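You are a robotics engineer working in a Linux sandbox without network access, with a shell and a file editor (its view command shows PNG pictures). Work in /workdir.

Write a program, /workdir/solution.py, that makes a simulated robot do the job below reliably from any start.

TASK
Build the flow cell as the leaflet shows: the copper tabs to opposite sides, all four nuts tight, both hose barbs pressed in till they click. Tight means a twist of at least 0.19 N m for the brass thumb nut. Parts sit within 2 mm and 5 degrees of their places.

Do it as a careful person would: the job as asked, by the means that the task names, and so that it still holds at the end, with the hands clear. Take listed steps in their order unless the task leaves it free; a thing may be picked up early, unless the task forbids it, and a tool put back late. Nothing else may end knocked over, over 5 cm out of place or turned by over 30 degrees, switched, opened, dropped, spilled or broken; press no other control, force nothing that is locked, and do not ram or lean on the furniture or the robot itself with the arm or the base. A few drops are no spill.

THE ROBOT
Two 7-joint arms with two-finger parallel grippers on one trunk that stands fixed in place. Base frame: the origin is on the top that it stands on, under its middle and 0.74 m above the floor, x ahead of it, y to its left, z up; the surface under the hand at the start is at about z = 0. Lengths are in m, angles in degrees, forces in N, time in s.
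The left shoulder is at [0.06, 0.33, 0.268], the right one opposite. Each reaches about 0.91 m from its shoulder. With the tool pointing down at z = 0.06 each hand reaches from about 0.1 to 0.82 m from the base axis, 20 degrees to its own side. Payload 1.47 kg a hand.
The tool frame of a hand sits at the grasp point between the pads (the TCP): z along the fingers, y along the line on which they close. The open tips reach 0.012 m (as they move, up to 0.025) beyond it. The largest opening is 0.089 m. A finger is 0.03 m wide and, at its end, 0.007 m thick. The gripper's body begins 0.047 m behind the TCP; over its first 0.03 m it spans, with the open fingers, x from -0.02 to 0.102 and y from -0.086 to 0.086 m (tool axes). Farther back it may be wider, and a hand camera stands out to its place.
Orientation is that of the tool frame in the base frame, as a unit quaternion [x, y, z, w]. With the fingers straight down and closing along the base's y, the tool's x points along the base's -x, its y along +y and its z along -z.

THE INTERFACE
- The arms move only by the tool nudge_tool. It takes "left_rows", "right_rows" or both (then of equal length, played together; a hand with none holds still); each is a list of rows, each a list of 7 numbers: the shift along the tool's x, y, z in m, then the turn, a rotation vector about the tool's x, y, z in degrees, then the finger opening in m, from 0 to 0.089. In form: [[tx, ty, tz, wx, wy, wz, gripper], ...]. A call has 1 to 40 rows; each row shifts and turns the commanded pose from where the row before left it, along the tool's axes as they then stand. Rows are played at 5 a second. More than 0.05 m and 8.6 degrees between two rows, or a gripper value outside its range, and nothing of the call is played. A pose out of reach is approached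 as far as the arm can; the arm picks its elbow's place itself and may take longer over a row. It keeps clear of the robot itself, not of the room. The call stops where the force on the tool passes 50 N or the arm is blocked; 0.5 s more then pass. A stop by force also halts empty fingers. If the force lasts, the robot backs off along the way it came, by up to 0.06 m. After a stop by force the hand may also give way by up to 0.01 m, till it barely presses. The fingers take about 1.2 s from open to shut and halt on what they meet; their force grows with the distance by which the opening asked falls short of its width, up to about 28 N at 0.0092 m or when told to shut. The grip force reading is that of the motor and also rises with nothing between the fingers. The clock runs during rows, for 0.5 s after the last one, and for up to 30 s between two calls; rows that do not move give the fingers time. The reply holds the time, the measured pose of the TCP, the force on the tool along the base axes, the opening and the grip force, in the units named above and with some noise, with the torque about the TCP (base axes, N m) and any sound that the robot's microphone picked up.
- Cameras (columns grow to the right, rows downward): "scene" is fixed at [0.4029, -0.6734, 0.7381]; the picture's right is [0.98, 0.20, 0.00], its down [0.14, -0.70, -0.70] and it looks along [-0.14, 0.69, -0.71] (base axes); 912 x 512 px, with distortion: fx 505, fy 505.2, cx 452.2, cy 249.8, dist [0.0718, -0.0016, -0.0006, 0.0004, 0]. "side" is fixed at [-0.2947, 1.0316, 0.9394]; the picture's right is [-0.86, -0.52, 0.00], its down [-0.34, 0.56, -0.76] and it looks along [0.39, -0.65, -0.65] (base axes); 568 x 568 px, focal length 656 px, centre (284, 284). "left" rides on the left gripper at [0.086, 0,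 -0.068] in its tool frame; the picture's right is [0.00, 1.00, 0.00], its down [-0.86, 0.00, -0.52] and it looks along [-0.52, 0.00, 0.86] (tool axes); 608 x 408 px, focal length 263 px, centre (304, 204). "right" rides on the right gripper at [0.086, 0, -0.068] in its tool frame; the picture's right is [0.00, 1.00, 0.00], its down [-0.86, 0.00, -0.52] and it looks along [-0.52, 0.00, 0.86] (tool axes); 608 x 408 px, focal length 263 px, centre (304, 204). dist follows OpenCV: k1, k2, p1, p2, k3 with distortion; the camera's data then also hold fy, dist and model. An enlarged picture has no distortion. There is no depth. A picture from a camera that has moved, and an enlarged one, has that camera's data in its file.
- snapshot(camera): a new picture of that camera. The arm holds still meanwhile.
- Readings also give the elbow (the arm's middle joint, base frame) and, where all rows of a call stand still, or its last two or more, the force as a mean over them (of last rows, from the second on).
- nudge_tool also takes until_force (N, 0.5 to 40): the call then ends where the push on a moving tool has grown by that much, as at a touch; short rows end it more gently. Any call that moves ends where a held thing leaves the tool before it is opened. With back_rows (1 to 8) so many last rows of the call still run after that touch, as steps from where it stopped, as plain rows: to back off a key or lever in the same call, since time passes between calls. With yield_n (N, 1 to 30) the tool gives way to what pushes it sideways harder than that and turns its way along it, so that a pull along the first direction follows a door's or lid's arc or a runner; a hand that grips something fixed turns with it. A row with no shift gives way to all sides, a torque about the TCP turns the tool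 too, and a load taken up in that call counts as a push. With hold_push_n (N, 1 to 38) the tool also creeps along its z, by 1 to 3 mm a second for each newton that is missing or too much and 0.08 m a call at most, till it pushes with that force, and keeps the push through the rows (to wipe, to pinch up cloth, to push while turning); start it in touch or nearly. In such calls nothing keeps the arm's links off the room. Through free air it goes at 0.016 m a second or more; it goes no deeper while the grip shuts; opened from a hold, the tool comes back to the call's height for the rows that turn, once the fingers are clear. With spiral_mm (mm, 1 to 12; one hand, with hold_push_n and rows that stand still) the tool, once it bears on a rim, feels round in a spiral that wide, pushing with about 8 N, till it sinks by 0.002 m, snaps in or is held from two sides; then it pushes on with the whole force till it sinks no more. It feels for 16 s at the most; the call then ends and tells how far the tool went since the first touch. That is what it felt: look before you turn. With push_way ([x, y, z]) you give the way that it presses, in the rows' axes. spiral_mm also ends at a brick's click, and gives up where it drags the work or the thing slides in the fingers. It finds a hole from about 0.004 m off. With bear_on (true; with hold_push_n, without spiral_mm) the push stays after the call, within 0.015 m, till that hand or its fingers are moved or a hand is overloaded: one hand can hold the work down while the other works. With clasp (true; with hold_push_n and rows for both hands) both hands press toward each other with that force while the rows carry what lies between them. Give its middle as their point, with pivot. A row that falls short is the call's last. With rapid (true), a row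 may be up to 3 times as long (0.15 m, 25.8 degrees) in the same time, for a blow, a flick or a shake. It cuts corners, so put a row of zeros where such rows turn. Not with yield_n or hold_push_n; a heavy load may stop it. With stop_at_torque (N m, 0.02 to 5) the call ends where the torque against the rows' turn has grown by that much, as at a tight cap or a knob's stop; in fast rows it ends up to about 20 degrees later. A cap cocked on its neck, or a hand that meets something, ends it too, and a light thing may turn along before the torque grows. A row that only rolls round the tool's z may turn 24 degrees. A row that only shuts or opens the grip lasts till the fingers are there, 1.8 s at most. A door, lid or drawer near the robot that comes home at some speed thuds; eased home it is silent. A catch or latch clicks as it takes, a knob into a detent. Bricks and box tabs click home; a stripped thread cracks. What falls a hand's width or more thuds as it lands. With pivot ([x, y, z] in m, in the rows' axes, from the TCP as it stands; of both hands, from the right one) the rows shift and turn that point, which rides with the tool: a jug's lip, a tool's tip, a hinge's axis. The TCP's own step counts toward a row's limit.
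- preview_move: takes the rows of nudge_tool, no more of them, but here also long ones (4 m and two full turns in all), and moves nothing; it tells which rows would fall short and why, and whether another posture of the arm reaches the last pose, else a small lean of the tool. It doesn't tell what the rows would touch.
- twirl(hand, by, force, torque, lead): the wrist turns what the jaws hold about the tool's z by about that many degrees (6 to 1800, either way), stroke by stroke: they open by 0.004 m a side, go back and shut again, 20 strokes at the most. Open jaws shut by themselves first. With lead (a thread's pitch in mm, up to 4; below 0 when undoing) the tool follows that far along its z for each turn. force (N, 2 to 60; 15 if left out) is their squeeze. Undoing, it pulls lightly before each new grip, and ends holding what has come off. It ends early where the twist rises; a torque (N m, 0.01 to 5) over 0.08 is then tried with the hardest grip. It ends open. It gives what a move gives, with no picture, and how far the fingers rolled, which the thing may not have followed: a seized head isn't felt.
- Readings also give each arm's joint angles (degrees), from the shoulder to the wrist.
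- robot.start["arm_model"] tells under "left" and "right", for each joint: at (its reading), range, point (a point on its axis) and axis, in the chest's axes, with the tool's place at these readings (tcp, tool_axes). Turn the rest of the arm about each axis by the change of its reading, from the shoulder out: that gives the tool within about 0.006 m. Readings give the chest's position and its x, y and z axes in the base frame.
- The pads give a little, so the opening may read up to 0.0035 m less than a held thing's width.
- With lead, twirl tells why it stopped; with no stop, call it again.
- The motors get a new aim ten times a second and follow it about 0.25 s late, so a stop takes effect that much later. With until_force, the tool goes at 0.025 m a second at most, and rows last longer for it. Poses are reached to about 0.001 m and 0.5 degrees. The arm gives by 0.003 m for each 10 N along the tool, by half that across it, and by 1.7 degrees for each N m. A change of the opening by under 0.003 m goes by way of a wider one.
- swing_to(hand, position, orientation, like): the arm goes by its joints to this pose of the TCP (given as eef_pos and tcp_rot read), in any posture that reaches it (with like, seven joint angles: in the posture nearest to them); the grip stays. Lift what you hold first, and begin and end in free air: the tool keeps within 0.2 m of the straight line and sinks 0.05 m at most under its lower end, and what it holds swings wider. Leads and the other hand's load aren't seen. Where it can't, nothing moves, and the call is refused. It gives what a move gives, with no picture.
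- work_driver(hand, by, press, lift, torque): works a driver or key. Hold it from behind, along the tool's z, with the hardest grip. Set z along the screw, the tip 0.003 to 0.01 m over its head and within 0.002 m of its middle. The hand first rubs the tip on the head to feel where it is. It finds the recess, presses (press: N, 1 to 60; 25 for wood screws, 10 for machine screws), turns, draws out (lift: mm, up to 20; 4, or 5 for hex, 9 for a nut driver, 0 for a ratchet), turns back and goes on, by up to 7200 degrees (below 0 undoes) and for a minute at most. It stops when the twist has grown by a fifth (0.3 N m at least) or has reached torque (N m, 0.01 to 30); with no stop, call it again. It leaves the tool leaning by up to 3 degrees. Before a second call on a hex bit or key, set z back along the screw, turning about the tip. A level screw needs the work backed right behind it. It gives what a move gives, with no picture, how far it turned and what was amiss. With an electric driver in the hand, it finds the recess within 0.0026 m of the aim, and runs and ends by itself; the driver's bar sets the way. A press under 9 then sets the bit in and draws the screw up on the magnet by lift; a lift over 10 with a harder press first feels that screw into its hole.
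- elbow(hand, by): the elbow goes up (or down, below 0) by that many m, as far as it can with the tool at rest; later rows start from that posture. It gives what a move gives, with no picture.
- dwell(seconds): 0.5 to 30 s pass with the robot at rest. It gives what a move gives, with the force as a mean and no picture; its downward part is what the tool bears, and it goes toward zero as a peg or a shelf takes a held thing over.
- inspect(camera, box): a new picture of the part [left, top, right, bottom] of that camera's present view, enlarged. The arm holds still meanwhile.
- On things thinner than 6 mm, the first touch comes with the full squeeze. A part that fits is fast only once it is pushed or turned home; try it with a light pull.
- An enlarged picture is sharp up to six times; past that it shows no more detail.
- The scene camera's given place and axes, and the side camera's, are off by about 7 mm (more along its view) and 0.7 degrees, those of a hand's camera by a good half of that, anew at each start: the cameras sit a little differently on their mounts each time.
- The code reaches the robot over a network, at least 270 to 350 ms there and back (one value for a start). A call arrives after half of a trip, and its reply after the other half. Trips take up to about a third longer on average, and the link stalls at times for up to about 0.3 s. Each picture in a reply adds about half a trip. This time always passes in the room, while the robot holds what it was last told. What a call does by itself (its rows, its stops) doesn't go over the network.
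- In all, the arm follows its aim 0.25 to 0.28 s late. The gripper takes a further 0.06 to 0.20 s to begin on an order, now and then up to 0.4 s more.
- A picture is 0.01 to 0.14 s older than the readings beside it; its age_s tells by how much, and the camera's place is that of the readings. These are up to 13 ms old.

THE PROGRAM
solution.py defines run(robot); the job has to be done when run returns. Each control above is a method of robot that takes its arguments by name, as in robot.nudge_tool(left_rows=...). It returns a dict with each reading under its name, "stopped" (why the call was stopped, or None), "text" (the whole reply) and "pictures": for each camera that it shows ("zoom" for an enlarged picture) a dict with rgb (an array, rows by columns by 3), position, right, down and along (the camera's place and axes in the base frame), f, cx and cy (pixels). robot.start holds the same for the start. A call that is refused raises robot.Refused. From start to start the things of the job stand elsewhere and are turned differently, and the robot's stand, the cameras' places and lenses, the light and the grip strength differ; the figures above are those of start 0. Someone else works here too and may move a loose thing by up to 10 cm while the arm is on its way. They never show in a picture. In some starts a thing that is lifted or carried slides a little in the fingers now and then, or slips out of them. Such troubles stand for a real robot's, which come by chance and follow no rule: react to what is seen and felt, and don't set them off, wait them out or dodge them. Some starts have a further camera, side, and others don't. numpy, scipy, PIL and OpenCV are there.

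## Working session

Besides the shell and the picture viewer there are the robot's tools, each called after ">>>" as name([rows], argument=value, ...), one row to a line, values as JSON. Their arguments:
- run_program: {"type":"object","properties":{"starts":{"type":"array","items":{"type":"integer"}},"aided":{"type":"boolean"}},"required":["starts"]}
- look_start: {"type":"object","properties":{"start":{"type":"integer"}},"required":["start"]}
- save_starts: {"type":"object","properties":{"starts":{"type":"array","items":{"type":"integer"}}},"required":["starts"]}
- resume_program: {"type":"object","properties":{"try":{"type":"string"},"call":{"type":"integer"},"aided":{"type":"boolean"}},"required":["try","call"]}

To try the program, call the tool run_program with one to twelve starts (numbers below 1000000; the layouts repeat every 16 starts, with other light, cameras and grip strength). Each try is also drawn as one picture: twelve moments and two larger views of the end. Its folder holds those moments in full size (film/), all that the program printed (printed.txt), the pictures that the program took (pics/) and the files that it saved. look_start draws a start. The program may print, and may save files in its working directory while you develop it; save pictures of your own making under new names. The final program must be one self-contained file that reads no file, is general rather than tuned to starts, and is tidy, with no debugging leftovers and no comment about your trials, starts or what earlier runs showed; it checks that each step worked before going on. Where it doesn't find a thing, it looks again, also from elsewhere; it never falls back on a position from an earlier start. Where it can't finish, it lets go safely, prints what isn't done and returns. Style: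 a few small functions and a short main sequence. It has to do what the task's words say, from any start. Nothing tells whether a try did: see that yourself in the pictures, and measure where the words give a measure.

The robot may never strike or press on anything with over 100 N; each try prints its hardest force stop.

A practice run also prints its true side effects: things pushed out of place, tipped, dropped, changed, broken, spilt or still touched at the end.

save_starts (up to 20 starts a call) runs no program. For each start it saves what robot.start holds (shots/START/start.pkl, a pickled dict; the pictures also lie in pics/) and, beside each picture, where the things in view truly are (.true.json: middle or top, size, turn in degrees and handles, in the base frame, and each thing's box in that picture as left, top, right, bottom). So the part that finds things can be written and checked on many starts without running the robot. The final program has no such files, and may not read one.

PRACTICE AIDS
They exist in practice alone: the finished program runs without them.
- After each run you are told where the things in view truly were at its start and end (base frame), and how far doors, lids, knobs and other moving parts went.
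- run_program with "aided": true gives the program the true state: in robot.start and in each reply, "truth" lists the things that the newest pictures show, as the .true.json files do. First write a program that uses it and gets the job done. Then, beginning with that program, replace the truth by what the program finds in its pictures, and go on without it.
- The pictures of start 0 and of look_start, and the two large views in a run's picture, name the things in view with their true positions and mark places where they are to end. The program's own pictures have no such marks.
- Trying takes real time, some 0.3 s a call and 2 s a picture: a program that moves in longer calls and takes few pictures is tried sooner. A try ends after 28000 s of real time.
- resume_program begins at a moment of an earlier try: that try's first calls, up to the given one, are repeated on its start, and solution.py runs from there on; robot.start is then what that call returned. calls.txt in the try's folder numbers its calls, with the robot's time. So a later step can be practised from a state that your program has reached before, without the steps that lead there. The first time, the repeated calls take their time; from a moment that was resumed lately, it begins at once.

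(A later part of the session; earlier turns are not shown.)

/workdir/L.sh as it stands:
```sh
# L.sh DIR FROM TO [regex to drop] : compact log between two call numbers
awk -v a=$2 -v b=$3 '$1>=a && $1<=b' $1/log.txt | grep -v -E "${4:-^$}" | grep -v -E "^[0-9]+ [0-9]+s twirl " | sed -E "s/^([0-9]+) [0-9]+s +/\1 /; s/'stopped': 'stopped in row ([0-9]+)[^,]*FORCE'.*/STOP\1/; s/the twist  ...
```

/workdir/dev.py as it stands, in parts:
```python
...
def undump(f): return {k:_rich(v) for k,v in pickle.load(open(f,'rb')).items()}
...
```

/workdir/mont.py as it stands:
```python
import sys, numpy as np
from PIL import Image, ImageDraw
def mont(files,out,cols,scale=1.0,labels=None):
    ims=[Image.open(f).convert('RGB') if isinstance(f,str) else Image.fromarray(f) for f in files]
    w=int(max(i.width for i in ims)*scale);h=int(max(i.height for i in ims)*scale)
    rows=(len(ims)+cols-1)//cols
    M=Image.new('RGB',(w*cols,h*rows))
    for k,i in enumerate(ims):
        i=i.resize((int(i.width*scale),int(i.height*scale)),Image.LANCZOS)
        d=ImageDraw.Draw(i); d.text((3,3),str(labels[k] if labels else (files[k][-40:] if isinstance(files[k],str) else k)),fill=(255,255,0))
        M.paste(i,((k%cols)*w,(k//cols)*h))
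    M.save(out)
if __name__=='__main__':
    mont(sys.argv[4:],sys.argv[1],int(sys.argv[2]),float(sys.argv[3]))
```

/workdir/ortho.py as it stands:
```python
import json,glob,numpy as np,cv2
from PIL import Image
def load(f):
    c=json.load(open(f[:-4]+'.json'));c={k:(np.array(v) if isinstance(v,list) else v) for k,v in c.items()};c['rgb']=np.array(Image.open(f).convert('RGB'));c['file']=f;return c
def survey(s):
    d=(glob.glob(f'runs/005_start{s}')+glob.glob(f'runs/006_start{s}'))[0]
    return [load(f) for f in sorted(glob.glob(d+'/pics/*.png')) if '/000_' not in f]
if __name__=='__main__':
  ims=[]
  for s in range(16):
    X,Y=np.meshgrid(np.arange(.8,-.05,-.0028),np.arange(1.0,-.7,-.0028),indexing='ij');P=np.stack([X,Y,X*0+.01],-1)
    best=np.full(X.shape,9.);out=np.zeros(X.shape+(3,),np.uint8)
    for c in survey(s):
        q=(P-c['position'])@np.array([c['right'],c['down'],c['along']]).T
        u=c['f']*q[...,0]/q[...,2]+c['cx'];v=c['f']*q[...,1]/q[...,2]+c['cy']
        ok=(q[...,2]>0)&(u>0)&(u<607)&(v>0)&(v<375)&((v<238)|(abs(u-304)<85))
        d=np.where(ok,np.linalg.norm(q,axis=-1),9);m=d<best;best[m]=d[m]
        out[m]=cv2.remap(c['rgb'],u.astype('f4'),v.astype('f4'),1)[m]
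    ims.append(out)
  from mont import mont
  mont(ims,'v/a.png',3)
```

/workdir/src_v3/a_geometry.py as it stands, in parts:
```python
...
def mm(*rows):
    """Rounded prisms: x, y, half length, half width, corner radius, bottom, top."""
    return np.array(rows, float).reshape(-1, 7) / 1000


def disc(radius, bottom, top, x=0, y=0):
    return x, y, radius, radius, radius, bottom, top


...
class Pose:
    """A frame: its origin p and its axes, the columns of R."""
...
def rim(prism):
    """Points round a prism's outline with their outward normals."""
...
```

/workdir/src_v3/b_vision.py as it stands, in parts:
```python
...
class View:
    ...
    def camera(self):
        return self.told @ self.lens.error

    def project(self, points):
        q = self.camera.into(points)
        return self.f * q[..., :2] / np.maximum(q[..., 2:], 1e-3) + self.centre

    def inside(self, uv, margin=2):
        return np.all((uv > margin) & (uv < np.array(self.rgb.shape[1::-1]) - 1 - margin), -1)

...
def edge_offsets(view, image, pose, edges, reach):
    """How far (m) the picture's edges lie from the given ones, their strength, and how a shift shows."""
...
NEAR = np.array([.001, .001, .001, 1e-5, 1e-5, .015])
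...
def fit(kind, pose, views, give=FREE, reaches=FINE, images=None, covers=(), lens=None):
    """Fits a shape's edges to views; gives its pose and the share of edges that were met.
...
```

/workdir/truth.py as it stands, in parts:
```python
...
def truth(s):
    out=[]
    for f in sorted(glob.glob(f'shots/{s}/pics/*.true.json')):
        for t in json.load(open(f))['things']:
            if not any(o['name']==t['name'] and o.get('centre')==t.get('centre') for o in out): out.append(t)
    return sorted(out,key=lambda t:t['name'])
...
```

```bash
cd /workdir && W=220 sh L.sh runs/025_start29 1080 1150 | head -70; for s in 23 25 26 4 31 29; do echo == $s; awk '/==== barb/{f=1} f' runs/025_start$s/log.txt | grep -E " (entry|rubbed|seated|excess|cell barb)" | cut -c1-130 | head -24; done
```

```text
1080 r nudge 2 {uf6} (308.5 -35.3 129.9 y108.3 t0.6) F [-0.1 0.5 -0.5] w13.8/28 
1081 mark (309.8 -19.0 62.9 y89.5 t0.0) 0.889
1081 cell barb (-19.0 0.9 93.8 y-38.2 t3.2) 0.697 world (308.8 -37.9 93.8 y51.3 t3.2) moved 1.669
1082 r nudge 2 (308.9 -33.4 126.9 y106.5 t0.6) F [ 0.5 -0.1 0.3] w13.8/27 
1083 r nudge 9 {uf8} (309.4 -33.1 123.7 y106.5 t0.6) F [-0.2 -0.5 1.4] w13.8/28 J [-49 32 101 140 -39 55 -27] {STOP9
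1083 entry (-16.8 0.1 87.6 y-40.0 t0.0)
1084 r nudge 40 (308.9 -34.2 119.6 y106.5 t0.6) F [ 1.1 -2. 0. ] w13.8/27 J [-48 31 101 140 -40 54 -26] 
1085 r nudge 3 (309.1 -34.4 120.8 y106.5 t0.6) F [ 0.2 -0.4 0.9] w13.8/28 
1085 rubbed (-18.1 0.4 84.7 y-40.0 t0.0)
1086 r nudge 10 {uf8} (309.9 -35.3 115.5 y106.5 t0.6) F [ 0.3 -1.5 1.9] w13.8/28 J [-48 31 100 141 -40 53 -27] {STOP8
1087 r nudge 8 {uf14} (310.0 -35.5 114.6 y106.5 t0.6) F [ 0.2 -2. 1.1] w13.8/28 J [-48 31 99 141 -40 53 -26] {STOP7
1088 r nudge 10 {uf22} (309.8 -35.4 114.2 y106.3 t0.8) F [ 0.3 -2.8 2.7] w13.8/28 J [-48 31 99 141 -40 53 -26] {STOP9
1089 r nudge 13 {uf30} (310.1 -35.5 114.1 y106.8 t0.6) F [ 0.2 -2.8 3.1] w13.8/27 J [-48 31 99 141 -40 53 -27] {STOP12
1089 seated (-18.0 -0.9 78.0 y-39.7 t0.3) False
1090 r nudge 2 (310.1 -35.8 114.5 y106.8 t0.6) F [-0.5 0.1 -0.5] w19.7/0 
1091 r nudge 4 (308.0 -34.0 127.5 y106.8 t0.5) F [ 0.9 -0.4 1. ] w19.7/0 
1092 r nudge 2 (308.1 -34.8 167.3 y106.8 t0.5) F [-0.6 0.8 0.7] w19.7/0 
1093 mark (309.9 -18.8 63.2 y89.5 t0.0) 0.883
1093 cell barb (-16.9 0.3 84.3 y-40.0 t0.0) 0.709 world (309.5 -35.7 84.3 y49.5 t0.0) moved 3.814
1093 excess 3.802
1093 TROUBLE putting in the barb it is not seen in its place
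1093 ==== barb (309.5 -35.7 84.3 y49.5 t0.0)
1095 r nudge 25 (194.1 -618.5 347.4 y-65.0 t0.1) F [ 0.5 0.5 -0.8] w19.7/0 J [-156 66 136 121 -42 110 49] 
1097 l nudge 22 (351.8 34.5 251.6 y60.2 t10.7) F [ 0.2 -0.8 -0.6] w88.9/0 J [-38 -36 64 124 44 80 69] 
1098 sighted barb [(297.0 -18.2 52.0 y0.0 t0.0) (284.5 -35.7 26.0 y0.0 t0.0) (314.5 4.3 91.0 y0.0 t0.0)]
1101 l nudge 16 (358.8 -72.1 219.9 y-39.9 t10.6) F [-0.2 1.1 -0.3] w88.9/0 J [-75 -28 116 97 25 82 -5] 
1102 sighted barb [(309.5 -38.2 78.0 y0.0 t0.0) (292.0 -23.2 52.0 y0.0 t0.0) (309.5 -0.7 78.0 y0.0 t0.0)]
1103 measured [[(311.2 -39.0 91.2 y135.5 t21.2) 0.611 washer] [(310.5 -37.4 81.1 y-49.5 t0.0) 0.738 barb]]
1103 plan left 0.000 (0.0 0.0 36.0 y105.0 t0.0) 0.014 True (310.5 -37.4 117.1 y55.5 t0.0)
1105 l nudge 16 (309.4 -38.3 192.7 y55.7 t0.2) F [ 0.2 0.4 -0.5] w24.2/0 J [-37 -37 81 123 40 69 81] 
1106 hover (310.6 -37.5 81.5 y-49.5 t0.3) 0.782
1107 l nudge 3 (310.3 -37.7 140.9 y55.6 t0.1) F [0. 0.1 0. ] w24.2/0 
1108 l nudge 6 {uf4} (311.1 -38.2 123.2 y55.7 t0.1) F [-0.5 -0.6 -0.1] w24.2/0 J [-44 -37 93 128 45 59 79] 
1109 l nudge 7 {uf4} (310.1 -37.5 116.9 y55.7 t0.1) F [0.6 0.2 0.8] w24.2/0 J [-44 -38 94 128 46 58 78] 
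1109 early -0.182
1110 l nudge 2 (310.1 -37.6 116.9 y55.7 t0.1) F [ 0.1 -0.4 0.5] w14.3/28 
1111 l nudge 8 {uf8} (309.9 -37.2 115.7 y55.5 t0.1) F [-0.5 -0.4 0.7] w14.3/28 J [-44 -38 94 129 46 58 78] {STOP7
1111 seated (-18.1 -0.3 79.9 y-139.0 t0.1) True
1112 l nudge 2 (309.9 -37.2 115.7 y55.1 t0.1) F [0.4 0.3 1.2] w19.9/0 
1113 l nudge 4 (309.9 -37.2 129.5 y55.1 t0.1) F [-0.2 0.1 0.3] w19.9/0 
1114 l nudge 2 (310.0 -36.8 169.2 y55.2 t0.1) F [ 0.4 -0.1 -0.3] w19.9/0 
1115 mark (310.6 -19.0 63.2 y89.7 t0.0) 0.940
1115 cell barb (-17.3 -0.3 82.1 y-139.0 t0.0) 0.733 world (310.8 -36.3 82.1 y-49.3 t0.0) moved 1.670
1115 excess 1.616
1117 l nudge 25 (192.9 618.2 348.4 y65.0 t0.2) F [-0.2 0.9 0. ] w19.9/0 J [-42 -33 -17 126 -9 86 10] 
1119 r nudge 4 (194.4 -618.7 347.8 y-65.0 t0.1) F [ 0.3 -0.2 -0.5] w19.7/0 
== 23
914 2540s cell barb (16.5 0.5 114.1 y-99.6 t0.6) 0.698 world (309.0 -2.9 114.1 y-10.8 t0.6) moved 1.685
916 2542s cell barb (17.6 0.8 96.7 y-96.2 t1.3) 0.732 world (308.6 -1.8 96.7 y-7.4 t1.3) moved 0.410
918 2548s entry (16.5 0.9 83.1 y-99.8 t0.2)
919 2550s seated (17.7 0.5 79.6 y-99.8 t0.1) True
923 2554s cell barb (17.3 0.5 79.5 y-100.0 t0.0) 0.733 world (309.0 -2.2 79.5 y-11.1 t0.0) moved 1.103
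923 2554s excess -0.955
943 2598s cell barb (-16.3 2.7 111.8 y7.8 t1.1) 0.739 world (305.7 -35.8 111.8 y96.6 t1.1) moved 1.305
945 2601s cell barb (-17.4 1.5 95.0 y0.1 t0.5) 0.701 world (307.0 -37.2 95.0 y88.9 t0.5) moved 0.084
947 2605s entry (-17.1 -0.3 88.1 y0.1 t0.0)
948 2612s rubbed (-15.6 -0.8 87.9 y-0.1 t0.3)
950 2614s cell barb (-17.8 -0.1 93.3 y2.2 t1.7) 0.756 world (308.6 -37.5 93.3 y91.0 t1.7) moved 0.693
952 2619s entry (-16.9 0.3 83.5 y-0.1 t0.0)
953 2621s seated (-17.6 0.3 79.3 y-0.1 t0.1) True
957 2626s cell barb (-17.4 0.5 79.2 y-0.0 t0.0) 0.733 world (307.8 -37.0 79.2 y88.8 t0.0) moved 1.407
957 2626s excess -1.257
== 25
967 2608s cell barb (16.2 -0.0 112.4 y100.1 t0.2) 0.766 world (259.5 346.0 112.4 y-170.1 t0.2) moved 0.524
969 2611s cell barb (16.4 0.0 95.2 y99.8 t0.3) 0.755 world (259.5 346.2 95.2 y-170.4 t0.3) moved 0.405
971 2616s entry (17.6 -0.4 83.8 y99.8 t0.0)
972 2618s seated (17.0 -0.2 79.9 y99.8 t0.0) True
976 2622s cell barb (17.8 0.3 80.5 y100.0 t0.0) 0.744 world (259.3 347.9 80.5 y-170.2 t0.0) moved 0.870
976 2622s excess 0.038
1000 2673s cell barb (-15.8 0.9 110.2 y39.4 t0.4) 0.766 world (258.8 313.7 110.2 y129.6 t0.4) moved 0.501
1002 2676s cell barb (-16.9 -0.0 93.9 y39.7 t0.9) 0.723 world (259.5 312.6 93.9 y129.9 t0.9) moved 0.325
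1004 2680s entry (-17.1 -0.2 83.5 y40.4 t0.3)
1005 2683s seated (-17.7 0.8 80.0 y39.7 t0.3) True
1009 2688s cell barb (-17.6 0.7 80.0 y40.0 t0.0) 0.744 world (258.8 311.6 80.0 y130.1 t0.0) moved 1.009
1009 2688s excess -0.466
== 26
1015 2631s cell barb (15.9 1.5 112.5 y19.8 t0.6) 0.772 world (308.9 195.9 112.5 y109.5 t0.6) moved 1.541
1017 2633s cell barb (17.8 -0.9 95.8 y19.8 t0.5) 0.786 world (311.0 198.1 95.8 y109.5 t0.5) moved 0.526
1019 2638s entry (17.3 0.0 83.6 y19.8 t0.0)
1020 2641s seated (16.9 0.2 80.0 y19.8 t0.1) True
1024 2645s cell barb (17.8 0.5 79.4 y20.0 t0.0) 0.702 world (309.6 198.0 79.4 y109.8 t0.0) moved 1.455
1024 2645s excess -1.102
1046 2697s cell barb (-17.9 0.0 112.1 y0.8 t0.5) 0.742 world (309.8 162.3 112.1 y90.6 t0.5) moved 0.944
1048 2700s cell barb (-16.3 0.4 95.3 y0.2 t1.0) 0.713 world (309.8 163.7 95.3 y90.0 t1.0) moved 0.805
1050 2704s entry (-17.4 -0.4 88.4 y-0.4 t0.1)
1051 2712s rubbed (-17.5 -0.3 83.7 y0.2 t0.3)
1052 2714s seated (-18.3 0.7 79.6 y0.1 t0.3) True
1056 2719s cell barb (-17.0 -0.1 82.3 y0.0 t0.0) 0.709 world (310.3 163.0 82.3 y89.9 t0.0) moved 1.788
1056 2719s excess 1.784
== 4
916 2397s cell barb (18.1 3.9 112.7 y-159.5 t0.5) 0.777 world (255.7 97.6 112.7 y-69.4 t0.5) moved 2.318
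918 2399s cell barb (17.9 0.3 94.3 y-160.0 t1.3) 0.812 world (258.9 97.4 94.3 y-69.9 t1.3) moved 0.045
920 2404s entry (19.2 -0.8 87.3 y-160.1 t0.3)
921 2411s rubbed (18.5 -0.6 87.2 y-160.1 t0.4)
923 2412s cell barb (16.8 0.3 93.2 y-160.1 t1.6) 0.798 world (258.9 96.1 93.2 y-70.0 t1.6) moved 0.523
925 2416s entry (16.5 -0.3 87.5 y-160.1 t0.0)
926 2424s rubbed (17.4 0.4 84.1 y-159.5 t0.2)
927 2427s seated (18.0 0.6 79.0 y-159.8 t0.3) True
931 2432s cell barb (18.0 0.0 80.6 y-160.0 t0.0) 0.744 world (259.3 97.4 80.6 y-69.9 t0.0) moved 1.039
931 2432s excess 0.106
951 2464s cell barb (-17.8 0.7 110.7 y179.7 t0.6) 0.750 world (258.7 62.0 110.7 y-90.2 t0.6) moved 2.221
953 2467s cell barb (-16.7 -0.1 94.2 y179.7 t1.2) 0.744 world (259.5 62.7 94.2 y-90.2 t1.2) moved 0.296
955 2471s entry (-16.1 -1.2 88.4 y-179.9 t0.1)
956 2478s rubbed (-14.9 -1.4 87.9 y-179.9 t0.3)
958 2480s cell barb (-17.9 -0.5 92.7 y-179.7 t1.1) 0.753 world (260.1 61.9 92.7 y-89.6 t1.1) moved 1.002
960 2484s entry (-18.3 1.3 82.4 y179.8 t0.0)
961 2486s seated (-17.2 -0.5 79.5 y179.8 t0.1) True
965 2490s cell barb (-17.7 -0.4 81.3 y-180.0 t0.0) 0.733 world (260.1 62.2 81.3 y-89.9 t0.0) moved 1.144
965 2490s excess 0.810
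== 31
1070 2578s cell barb (17.1 -3.0 111.2 y-79.9 t0.4) 0.742 world (311.7 496.9 111.2 y10.3 t0.4) moved 1.689
1072 2580s cell barb (17.8 0.8 94.2 y-79.9 t1.0) 0.753 world (308.0 497.8 94.2 y10.3 t1.0) moved 0.065
1074 2585s entry (17.8 -0.8 84.1 y-79.9 t0.0)
1075 2587s seated (17.4 -0.6 79.8 y-79.9 t0.1) True
1079 2592s cell barb (17.8 0.3 81.4 y-80.0 t0.0) 0.733 world (308.4 497.7 81.4 y10.2 t0.0) moved 1.248
1079 2592s excess 0.915
== 29
901 2411s cell barb (15.4 -1.8 110.9 y-99.9 t0.8) 0.796 world (312.1 -4.1 110.9 y-10.3 t0.8) moved 1.548
903 2413s cell barb (17.0 -0.4 94.3 y-99.9 t0.4) 0.835 world (310.6 -2.4 94.3 y-10.4 t0.4) moved 0.232
905 2418s entry (17.1 -0.6 83.8 y-99.9 t0.2)
906 2421s seated (18.1 -0.7 79.4 y-99.9 t0.1) True
910 2425s cell barb (17.7 0.1 80.4 y-100.0 t0.0) 0.733 world (309.6 -1.8 80.4 y-10.5 t0.0) moved 0.699
910 2425s excess -0.102
931 2466s cell barb (-18.4 1.1 112.3 y140.1 t0.3) 0.769 world (308.7 -37.4 112.3 y-130.3 t0.3) moved 1.676
933 2468s cell barb (-16.8 0.1 96.3 y140.1 t1.2) 0.701 world (309.8 -35.9 96.3 y-130.4 t1.2) moved 0.429
935 2473s entry (-17.2 -0.1 88.5 y140.1 t0.0)
936 2480s rubbed (-16.4 -0.7 88.0 y140.1 t0.3)
938 2482s cell barb (-18.3 0.8 94.0 y140.0 t0.3) 0.764 world (309.1 -37.4 94.0 y-130.5 t0.3) moved 0.331
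940 2486s entry (-17.5 -0.0 88.5 y140.0 t0.2)
941 2494s rubbed (-14.8 -0.9 88.2 y140.1 t0.5)
943 2495s cell barb (-17.3 -0.3 91.9 y140.0 t0.7) 0.758 world (310.0 -36.5 91.9 y-130.4 t0.7) moved 0.321
945 2499s entry (-17.3 0.1 88.7 y139.9 t0.4)
947 2510s rubbed (-15.1 -0.6 88.2 y140.1 t0.5)
977 2558s cell barb (-19.0 1.0 112.3 y-40.4 t0.3) 0.777 world (309.0 -37.9 112.3 y49.1 t0.3) moved 1.484
979 2561s cell barb (-17.4 0.5 94.9 y-39.2 t1.3) 0.723 world (309.4 -36.3 94.9 y50.4 t1.3) moved 0.570
981 2565s entry (-16.2 -0.4 88.2 y-40.1 t0.2)
982 2572s rubbed (-15.6 -1.1 88.0 y-40.0 t0.3)
984 2574s cell barb (-18.0 0.6 93.6 y-40.2 t1.1) 0.702 world (309.3 -36.8 93.6 y49.4 t1.1) moved 0.292
986 2578s entry (-17.0 0.7 87.8 y-39.9 t0.3)
987 2586s rubbed (-15.7 -2.4 87.9 y-39.9 t0.0)
989 2587s cell barb (-19.2 0.1 94.0 y-39.9 t0.7) 0.720 world (309.9 -38.2 94.0 y49.7 t0.7) moved 0.211
```

```bash
cd /workdir && python3 - <<'E'
import json
for l in open('runs/025_start29/truth.txt'):
    n,t=json.loads(l)
    if n in (903,910,931,933,938,943,979,984,1025,1071,1081,1093):
        for x in t:
            if 'barb' in x['name'] or 'end pl' in x['name'] or 'base' in x['name']: print(n,{k:v for k,v in x.items() if k not in('box','size')})
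E
```

```text
903 {'name': 'end plate', 'centre': [0.31, -0.019, 0.075], 'yaw': 90.0, 'tilt': 0, 'foot_top_z': [0.062, 0.088]}
910 {'name': 'end plate', 'centre': [0.31, -0.019, 0.075], 'yaw': 90.0, 'tilt': 0, 'foot_top_z': [0.062, 0.088]}
931 {'name': 'end plate', 'centre': [0.31, -0.019, 0.075], 'yaw': 90.0, 'tilt': 0, 'foot_top_z': [0.062, 0.088]}
933 {'name': 'end plate', 'centre': [0.31, -0.019, 0.075], 'yaw': 90.0, 'tilt': 0, 'foot_top_z': [0.062, 0.088]}
938 {'name': 'end plate', 'centre': [0.31, -0.019, 0.075], 'yaw': 90.0, 'tilt': 0, 'foot_top_z': [0.062, 0.088]}
943 {'name': 'end plate', 'centre': [0.31, -0.019, 0.075], 'yaw': 90.0, 'tilt': 0, 'foot_top_z': [0.062, 0.088]}
979 {'name': 'end plate', 'centre': [0.31, -0.019, 0.075], 'yaw': 90.0, 'tilt': 0, 'foot_top_z': [0.062, 0.088]}
984 {'name': 'end plate', 'centre': [0.31, -0.019, 0.075], 'yaw': 90.0, 'tilt': 0, 'foot_top_z': [0.062, 0.088]}
1025 {'name': 'end plate', 'centre': [0.31, -0.019, 0.075], 'yaw': 90.0, 'tilt': 0, 'foot_top_z': [0.062, 0.088]}
1071 {'name': 'end plate', 'centre': [0.31, -0.019, 0.075], 'yaw': 90.0, 'tilt': 0, 'foot_top_z': [0.062, 0.088]}
1081 {'name': 'end plate', 'centre': [0.31, -0.019, 0.075], 'yaw': 90.0, 'tilt': 0, 'foot_top_z': [0.062, 0.088]}
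1093 {'name': 'end plate', 'centre': [0.31, -0.019, 0.075], 'yaw': 90.0, 'tilt': 0, 'foot_top_z': [0.062, 0.088]}
```

```bash
cd /workdir && cat > t8.py <<'E'
from dev import *
import itertools
res=[]
for s in (23,25,26,4,29,31):
    fs=[f for f in sorted(glob.glob(f'runs/025_start{s}/d*_cell.pkl'))]
    out=[]
    for f in fs:
        d=undump(f)
        if d['kind'] not in('washer','nut') or d['held']: continue
        v=d['view'];ep=d['base']@Pose([0,0,.063])
        cov=[(p,np.array(c)) for p,c in d['covers']]
        ep,share=fit('end plate',ep,[v],NEAR,covers=cov)
        if share<.7: continue
        row=[]
        for sx in (1,-1):
            best=None
            pts,nrm=rim(tuple(mm(disc(2.7,12,26,sx*17.5,0))[0]))
            c=np.array([sx*.0175,0,.026]);r=.0027
            a=np.radians(np.arange(0,360,10));n=np.c_[np.cos(a),np.sin(a),0*a]
            if not v.inside(v.project(ep.out(c))): row+=[np.nan]*3;continue
            for it in range(4):
                e=[c+r*n,np.cross(Z,n),-n]
                off,st,pull,px=edge_offsets(v,v.shades,ep,e,.0012 if it<2 else .0007)
                push=(pull@v.camera.R.T)@ep.R
                A=np.c_[push[:,:2],np.sum(push*n,1)];w=np.minimum(st/.15,1)/(1+(off/.0007)**2)
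                x=np.linalg.lstsq(A*w[:,None],off*w,rcond=None)[0];c[:2]+=x[:2];r+=x[2]
            row+=[c[0]*1e3,c[1]*1e3,r*1e3]
        out.append(row)
    out=np.array(out);print(s,len(out),np.nanmedian(out,0),np.nanstd(out,0))
E
python3 t8.py
```

```text
23 24 [ 18.1   -0.01   3.11 -17.96  -0.07   3.17] [0.17 0.1  0.06 0.33 0.2  0.2 ]
25 20 [ 17.99   0.     3.32 -18.09  -0.04   3.3 ] [0.26 0.18 0.21 0.19 0.46 0.34]
26 20 [ 18.04  -0.     3.38 -18.03  -0.02   3.39] [0.07 0.05 0.03 0.12 0.13 0.2 ]
4 20 [ 18.26   0.01   3.13 -17.91  -0.05   3.12] [0.29 0.29 0.36 0.22 0.19 0.17]
29 20 [ 18.05   0.04   3.26 -18.03   0.01   3.28] [0.1  0.31 0.11 0.27 0.19 0.39]
31 15 [ 18.06  -0.02   3.3  -18.01   0.02   3.3 ] [0.24 0.41 0.13 0.27 0.33 0.17]
```

```bash
cd /workdir && W=200 sh L.sh runs/025_start31 560 660 | head -130
```

```text
560 l nudge 14 (366.5 32.1 155.6 y-40.1 t11.0) F [ 0.2 -1. 0.5] w88.7/0 J [30 5 14 122 0 64 4] 
561 sighted washer [(305.0 85.0 0.0 y0.0 t0.0) (385.0 95.0 0.0 y0.0 t0.0) (415.0 95.0 0.0 y0.0 t0.0)]
562 measured [[(303.9 84.5 0.1 y154.6 t0.0) 0.972 washer] [(292.8 80.6 -9.0 y20.9 t49.4) 0.407 barb]]
562 excess inf
562 plan left 1.500 (3.1 -0.8 29.0 y165.0 t15.0) 0.016 True (301.5 86.6 29.1 y-40.4 t15.0)
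564 l nudge 5 (316.4 76.5 102.2 y-40.1 t14.8) F [-0.4 1. -0.5] w26.0/0 J [29 2 15 136 1 57 4] 
565 hover (304.2 84.3 0.2 y154.6 t0.0) 1.000
566 l nudge 3 (307.2 82.8 53.2 y-40.6 t15.0) F [-1.2 0.2 0.3] w26.0/0 
567 l nudge 6 {uf4} (302.4 85.6 32.1 y-40.6 t15.0) F [-0.7 -0.2 0.9] w26.0/0 J [30 9 15 141 -2 45 6] 
568 l nudge 6 {uf4} (302.4 85.7 28.9 y-40.1 t14.9) F [-0.6 -0.2 0.1] w26.0/0 J [30 10 15 141 -2 44 6] 
568 early 0.144
569 l nudge 2 (302.4 85.7 28.9 y-40.1 t14.9) F [-0.3 0.6 -0.2] w15.8/25 
570 l nudge 3 (302.6 85.4 38.5 y-40.1 t14.9) F [ 0.4 -0.7 0.5] w15.8/26 
571 l nudge 2 (307.8 80.5 67.9 y-40.1 t14.9) F [-0.4 -0.1 0.2] w15.8/26 
573 l nudge 14 (341.3 428.0 140.6 y35.1 t14.9) F [ 0.8 0.4 -0.5] w15.8/26 J [-2 -16 -19 146 -1 63 16] 
574 mark (309.4 480.7 63.6 y90.3 t0.0) 0.898
574 cell washer (-53.1 -32.1 111.8 y139.8 t0.1) 0.962 world (341.9 427.8 111.8 y-129.9 t0.1) moved 1.763
575 l nudge 3 {uf6} (343.4 429.2 129.8 y35.1 t14.9) F [0.2 0.8 0.2] w15.8/26 
576 mark (309.5 480.8 63.6 y90.3 t0.0) 0.881
576 cell washer (-51.7 -33.9 101.0 y139.8 t0.1) 1.000 world (343.6 429.3 101.0 y-129.9 t0.1) moved 0.471
577 l nudge 2 (343.2 428.6 126.6 y35.1 t14.9) F [-0.2 -0.3 -0.4] w15.8/26 
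578 l nudge 10 {uf8} (343.6 429.1 123.4 y35.1 t14.9) F [-0.8 0.2 0.3] w15.8/26 J [-2 -13 -19 147 0 60 15] {STOP9
578 entry (-51.8 -34.1 94.6 y139.8 t0.0)
579 l nudge 32 (342.4 427.9 118.6 y35.6 t14.9) F [-0.1 -0.2 0.5] w15.8/26 J [-2 -13 -19 147 0 59 15] 
579 rubbed (-53.1 -32.9 89.8 y140.3 t0.1)
580 l nudge 5 {uf10} (342.4 427.8 118.1 y35.6 t14.8) F [0.2 0.7 0.8] w15.8/26 J [-2 -13 -19 147 0 59 15] {STOP3
581 l nudge 20 {uf5} (342.4 427.8 118.0 y35.6 t14.8) F [0.4 0. 0.4] w15.8/26 J [-3 -13 -19 147 0 59 15] {STOP4
581 seated (-52.5 -33.3 89.2 y140.3 t0.1) False
582 l nudge 37 (343.1 427.7 113.2 y35.1 t15.2) F [1.4 2.4 0.3] w14.7/26 J [-2 -11 -19 147 0 58 15] 
583 l nudge 14 {uf5} (343.0 427.8 111.5 y35.3 t14.8) F [ 1.4 1. -1.4] w14.7/26 J [-3 -12 -19 148 0 58 15] {STOP5
583 reseated (-52.4 -33.8 82.7 y139.9 t0.2)
583 TROUBLE putting in the washer it does not go down
584 l nudge 2 (343.0 427.9 111.8 y35.3 t14.8) F [ 0.2 0.6 -1.3] w14.7/26 
585 l nudge 3 (343.1 427.6 122.1 y35.2 t14.8) F [ 0. 0.1 -0.1] w14.7/25 
586 l nudge 3 (342.3 428.4 139.9 y35.2 t14.8) F [ 0.1 -0.2 -0.2] w14.7/25 
586 set down 3.232 (219.9 70.2 28.5 y-45.0 t14.9)
588 l nudge 15 (219.7 69.6 71.2 y-45.1 t14.8) F [-0.6 -0.5 -0.8] w14.7/26 J [37 -4 19 149 6 50 7] 
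589 l nudge 11 {uf4} (220.3 69.2 32.4 y-44.7 t14.8) F [ 0.1 -0.4 -0.7] w14.7/26 J [37 3 20 150 3 42 10] 
590 l nudge 7 {uf4} (219.4 70.2 28.3 y-44.8 t14.9) F [0. 0.2 0.3] w14.7/25 J [37 4 20 150 2 41 10] {STOP7
591 l nudge 2 (219.5 70.2 28.3 y-44.8 t14.9) F [-0.6 -0.3 0.4] w22.0/0 
592 l nudge 4 (221.9 67.5 42.2 y-44.8 t14.9) F [0. 0. 0.1] w22.0/0 
593 l nudge 2 (220.6 67.4 81.5 y-44.8 t14.8) F [ 0.1 0.5 -0.1] w22.0/0 
593 ==== washer (219.6 70.1 -0.5 y150.2 t0.2)
595 l nudge 6 (283.1 17.6 154.4 y-40.2 t10.9) F [0.2 0. 0.2] w88.7/0 J [35 -3 18 131 4 62 10] 
596 sighted washer [(219.6 67.6 0.0 y0.0 t0.0) (59.6 -29.9 13.0 y0.0 t0.0) (237.1 57.6 13.0 y0.0 t0.0)]
599 l nudge 13 (178.2 -4.9 155.8 y-120.0 t10.8) F [-0.2 -0.2 -0.5] w88.7/0 J [48 -12 26 140 -3 58 -45] 
600 sighted washer [(217.1 70.1 0.0 y0.0 t0.0) (234.6 60.1 13.0 y0.0 t0.0) (379.6 87.6 13.0 y0.0 t0.0)]
601 measured [[(218.2 69.9 -0.6 y1.2 t0.0) 1.000 washer] [(218.6 78.4 -9.1 y-94.7 t40.0) 0.433 barb]]
601 excess inf
601 plan left 1.500 (-1.6 2.8 29.0 y-60.0 t15.0) 0.016 True (216.6 72.6 28.4 y-58.8 t15.0)
603 l nudge 11 (225.9 56.2 100.8 y-58.7 t15.2) F [-0.2 -0.1 0. ] w25.9/0 J [36 -5 22 144 2 57 -2] 
604 hover (218.6 69.6 -0.1 y1.2 t0.0) 0.981
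605 l nudge 3 (218.6 67.6 52.8 y-59.0 t15.0) F [ 0.1 -0.8 -0.4] w25.9/0 
606 l nudge 6 {uf4} (218.5 71.6 33.4 y-58.8 t15.0) F [-0.1 -0.5 0. ] w25.9/0 J [36 3 22 150 -2 43 1] 
607 l nudge 7 {uf4} (216.9 72.3 28.4 y-58.8 t15.0) F [ 0.1 -0.5 0.4] w25.9/0 J [36 4 22 150 -2 42 1] {STOP7
607 early 0.074
608 l nudge 2 (217.3 72.1 28.5 y-58.8 t15.0) F [0.9 0.4 0.1] w15.4/26 
609 l nudge 4 (217.3 72.8 37.7 y-58.8 t15.0) F [ 0. 0.8 -0.6] w15.4/26 
610 l nudge 2 (220.9 66.8 66.7 y-58.8 t15.0) F [ 0. 0.1 -0.1] w15.4/26 
612 l nudge 16 (341.8 428.1 140.9 y30.5 t15.0) F [ 0.2 -0.4 0.2] w15.4/26 J [-7 -15 -14 145 -1 64 11] 
613 mark (309.4 480.7 63.6 y90.3 t0.0) 0.902
613 cell washer (-53.3 -32.0 111.9 y0.2 t0.5) 1.000 world (341.7 427.5 111.9 y90.4 t0.5) moved 2.798
614 l nudge 3 {uf6} (343.1 429.0 128.9 y30.5 t15.0) F [0.3 0.2 0.3] w15.4/26 
615 mark (309.2 480.8 63.5 y90.2 t0.0) 0.883
615 cell washer (-52.3 -33.1 99.9 y0.3 t0.4) 0.979 world (342.5 428.6 99.9 y90.5 t0.4) moved 0.557
616 l nudge 2 (343.1 429.2 126.1 y29.9 t15.0) F [-0.4 0.8 0. ] w15.4/26 
617 l nudge 9 {uf8} (344.7 428.4 121.9 y29.9 t14.9) F [-1.1 0.1 4.4] w15.0/25 J [-6 -12 -14 146 0 60 10] 
617 entry (-52.9 -34.7 92.9 y-0.3 t0.1)
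618 l nudge 30 (343.8 428.7 120.8 y30.4 t14.9) F [-2.3 -0.6 6.6] w15.0/26 J [-6 -12 -14 147 0 60 11] 
618 rubbed (-52.6 -33.8 91.8 y0.2 t0.1)
619 l nudge 3 {uf6} (341.5 428.5 128.0 y30.4 t14.9) F [-0.9 0.3 0.2] w15.0/26 
620 mark (309.3 481.0 63.5 y90.2 t0.0) 0.886
620 cell washer (-52.8 -31.4 99.0 y0.2 t4.4) 0.717 world (340.9 428.2 99.0 y90.4 t4.4) moved 0.106
621 l nudge 2 (342.6 429.3 125.8 y30.4 t15.0) F [-0.3 0.5 0.1] w15.0/26 
622 l nudge 9 {uf8} (344.3 429.1 120.9 y30.0 t14.9) F [ 0.5 -0.4 0.7] w15.0/26 J [-6 -12 -14 146 0 60 10] {STOP9
622 entry (-52.3 -34.2 91.9 y-0.1 t0.0)
623 l nudge 36 (342.7 428.1 118.6 y29.9 t15.2) F [-2.7 -1.6 1. ] w15.0/26 J [-6 -12 -14 147 0 60 10] 
623 rubbed (-53.3 -32.5 89.6 y-0.3 t0.3)
624 l nudge 5 {uf10} (342.0 427.7 116.1 y30.0 t15.0) F [-1.3 -0.6 0.6] w15.0/26 J [-7 -12 -14 147 0 59 10] {STOP4
625 l nudge 18 {uf5} (342.1 427.8 116.3 y30.0 t15.0) F [-0.7 -1.1 0.4] w15.0/25 J [-7 -12 -14 147 0 59 10] {STOP2
625 seated (-52.7 -32.6 87.3 y-0.2 t0.1) False
626 l nudge 37 (342.1 428.3 110.8 y30.3 t15.0) F [-2.6 -2.7 -1.5] w15.0/26 J [-7 -11 -14 148 0 58 10] 
627 l nudge 12 {uf5} (342.0 428.2 110.6 y30.4 t14.8) F [-1.4 0.4 -1.5] w15.0/25 J [-7 -11 -14 148 0 58 10] {STOP3
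627 reseated (-52.4 -32.6 81.6 y0.2 t0.3)
627 TROUBLE putting in the washer it does not go down
628 l nudge 2 (342.1 428.1 110.5 y30.4 t15.0) F [-2.5 0.3 1. ] w15.0/26 
629 l nudge 3 (343.1 428.6 120.7 y30.4 t14.8) F [ 0. -1.1 0.5] w15.0/25 
630 l nudge 3 (342.9 428.5 139.6 y30.4 t14.9) F [ 0.8 -0.2 1. ] w15.0/26 
630 set down 3.180 (220.3 89.4 28.8 y-60.0 t14.9)
632 l nudge 16 (220.8 90.6 66.9 y-60.1 t15.0) F [-0.3 -0.7 0.6] w15.0/26 J [34 -6 23 152 2 49 -5] 
633 l nudge 11 {uf4} (220.5 88.6 30.5 y-59.9 t15.0) F [ 0.3 0. -1.5] w15.0/26 J [33 1 23 152 -2 42 -1] 
634 l nudge 6 {uf4} (220.5 89.8 28.2 y-59.9 t15.0) F [ 1. 0.6 -0.1] w15.0/26 J [33 2 23 152 -2 41 -1] {STOP4
635 l nudge 2 (220.5 89.8 28.2 y-59.9 t15.0) F [ 0.6 -0.2 0.3] w22.1/0 
636 l nudge 4 (222.0 86.1 42.1 y-59.9 t15.0) F [-0.6 -0.2 0.3] w22.1/0 
637 l nudge 2 (221.0 87.0 80.9 y-59.9 t14.9) F [ 0.5 0.3 -0.2] w22.1/0 
637 ==== washer (220.1 90.5 -0.8 y0.1 t0.2)
639 l nudge 6 (260.5 16.0 154.1 y-60.2 t10.8) F [ 0.2 -0.9 0.4] w88.4/0 J [34 -5 24 134 2 62 -4] 
640 sighted washer [(220.2 88.0 0.0 y0.0 t0.0) (230.2 70.5 13.0 y0.0 t0.0) (60.2 5.5 13.0 y0.0 t0.0)]
643 l nudge 14 (298.1 116.5 155.2 y19.9 t10.7) F [-0.4 -0.4 -0.8] w88.4/0 J [20 -20 16 148 17 59 45] 
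644 sighted washer [(220.2 88.0 0.0 y0.0 t0.0) (375.2 98.0 0.0 y0.0 t0.0)]
645 measured [[(219.6 88.5 -0.2 y-82.4 t0.0) 0.972 washer] [(215.2 90.1 -10.6 y-21.5 t16.1) 0.391 barb]]
645 excess inf
645 plan left 1.500 (-2.8 -1.6 29.0 y30.0 t15.0) 0.016 True (217.7 91.0 28.8 y-52.4 t15.0)
647 l nudge 13 (229.9 76.2 102.2 y-52.4 t14.8) F [-0.1 0.3 0.8] w26.6/0 J [33 -9 23 147 5 56 -1] 
648 hover (219.8 88.5 0.4 y-82.4 t0.1) 0.981
649 l nudge 3 (222.2 87.4 53.3 y-52.4 t14.8) F [ 0.7 1.1 -0.4] w26.6/0 
650 l nudge 6 {uf4} (218.0 89.7 33.3 y-52.4 t14.8) F [-0.6 -0.1 -0.5] w26.6/0 J [33 0 23 153 1 42 3] 
651 l nudge 6 {uf4} (217.1 90.4 28.1 y-52.4 t14.8) F [-0.2 0.2 0.2] w26.6/0 J [33 1 23 153 1 41 3] 
651 early -0.673
652 l nudge 2 (217.1 90.3 28.2 y-52.4 t14.8) F [0.2 1. 1.2] w14.7/26 
653 l nudge 4 (217.0 90.8 37.5 y-52.4 t14.8) F [-0.8 -0.6 -1.1] w14.7/26 
654 l nudge 2 (221.3 84.9 65.6 y-52.6 t15.1) F [0.1 0.3 0.2] w14.7/26 
656 l nudge 16 (341.8 425.3 141.7 y40.2 t15.0) F [ 0.5 -0.4 -0.1] w14.7/26 J [-9 -16 -12 146 2 63 18] 
657 mark (309.4 480.8 63.6 y90.3 t0.0) 0.873
657 cell washer (-55.6 -32.3 113.3 y-80.1 t0.5) 1.000 world (342.0 425.3 113.3 y10.2 t0.5) moved 2.835
658 l nudge 3 {uf6} (344.1 428.0 129.4 y40.1 t15.0) F [-0.1 -0.2 0.4] w14.7/25 
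659 mark (309.3 481.0 63.6 y90.3 t0.0) 0.891
659 cell washer (-52.7 -35.1 101.0 y-80.1 t0.6) 1.000 world (344.6 428.5 101.0 y10.1 t0.6) moved 0.592
660 l nudge 2 (342.5 427.6 126.8 y40.1 t15.1) F [-0.6 -0.2 0.2] w14.7/26 
```

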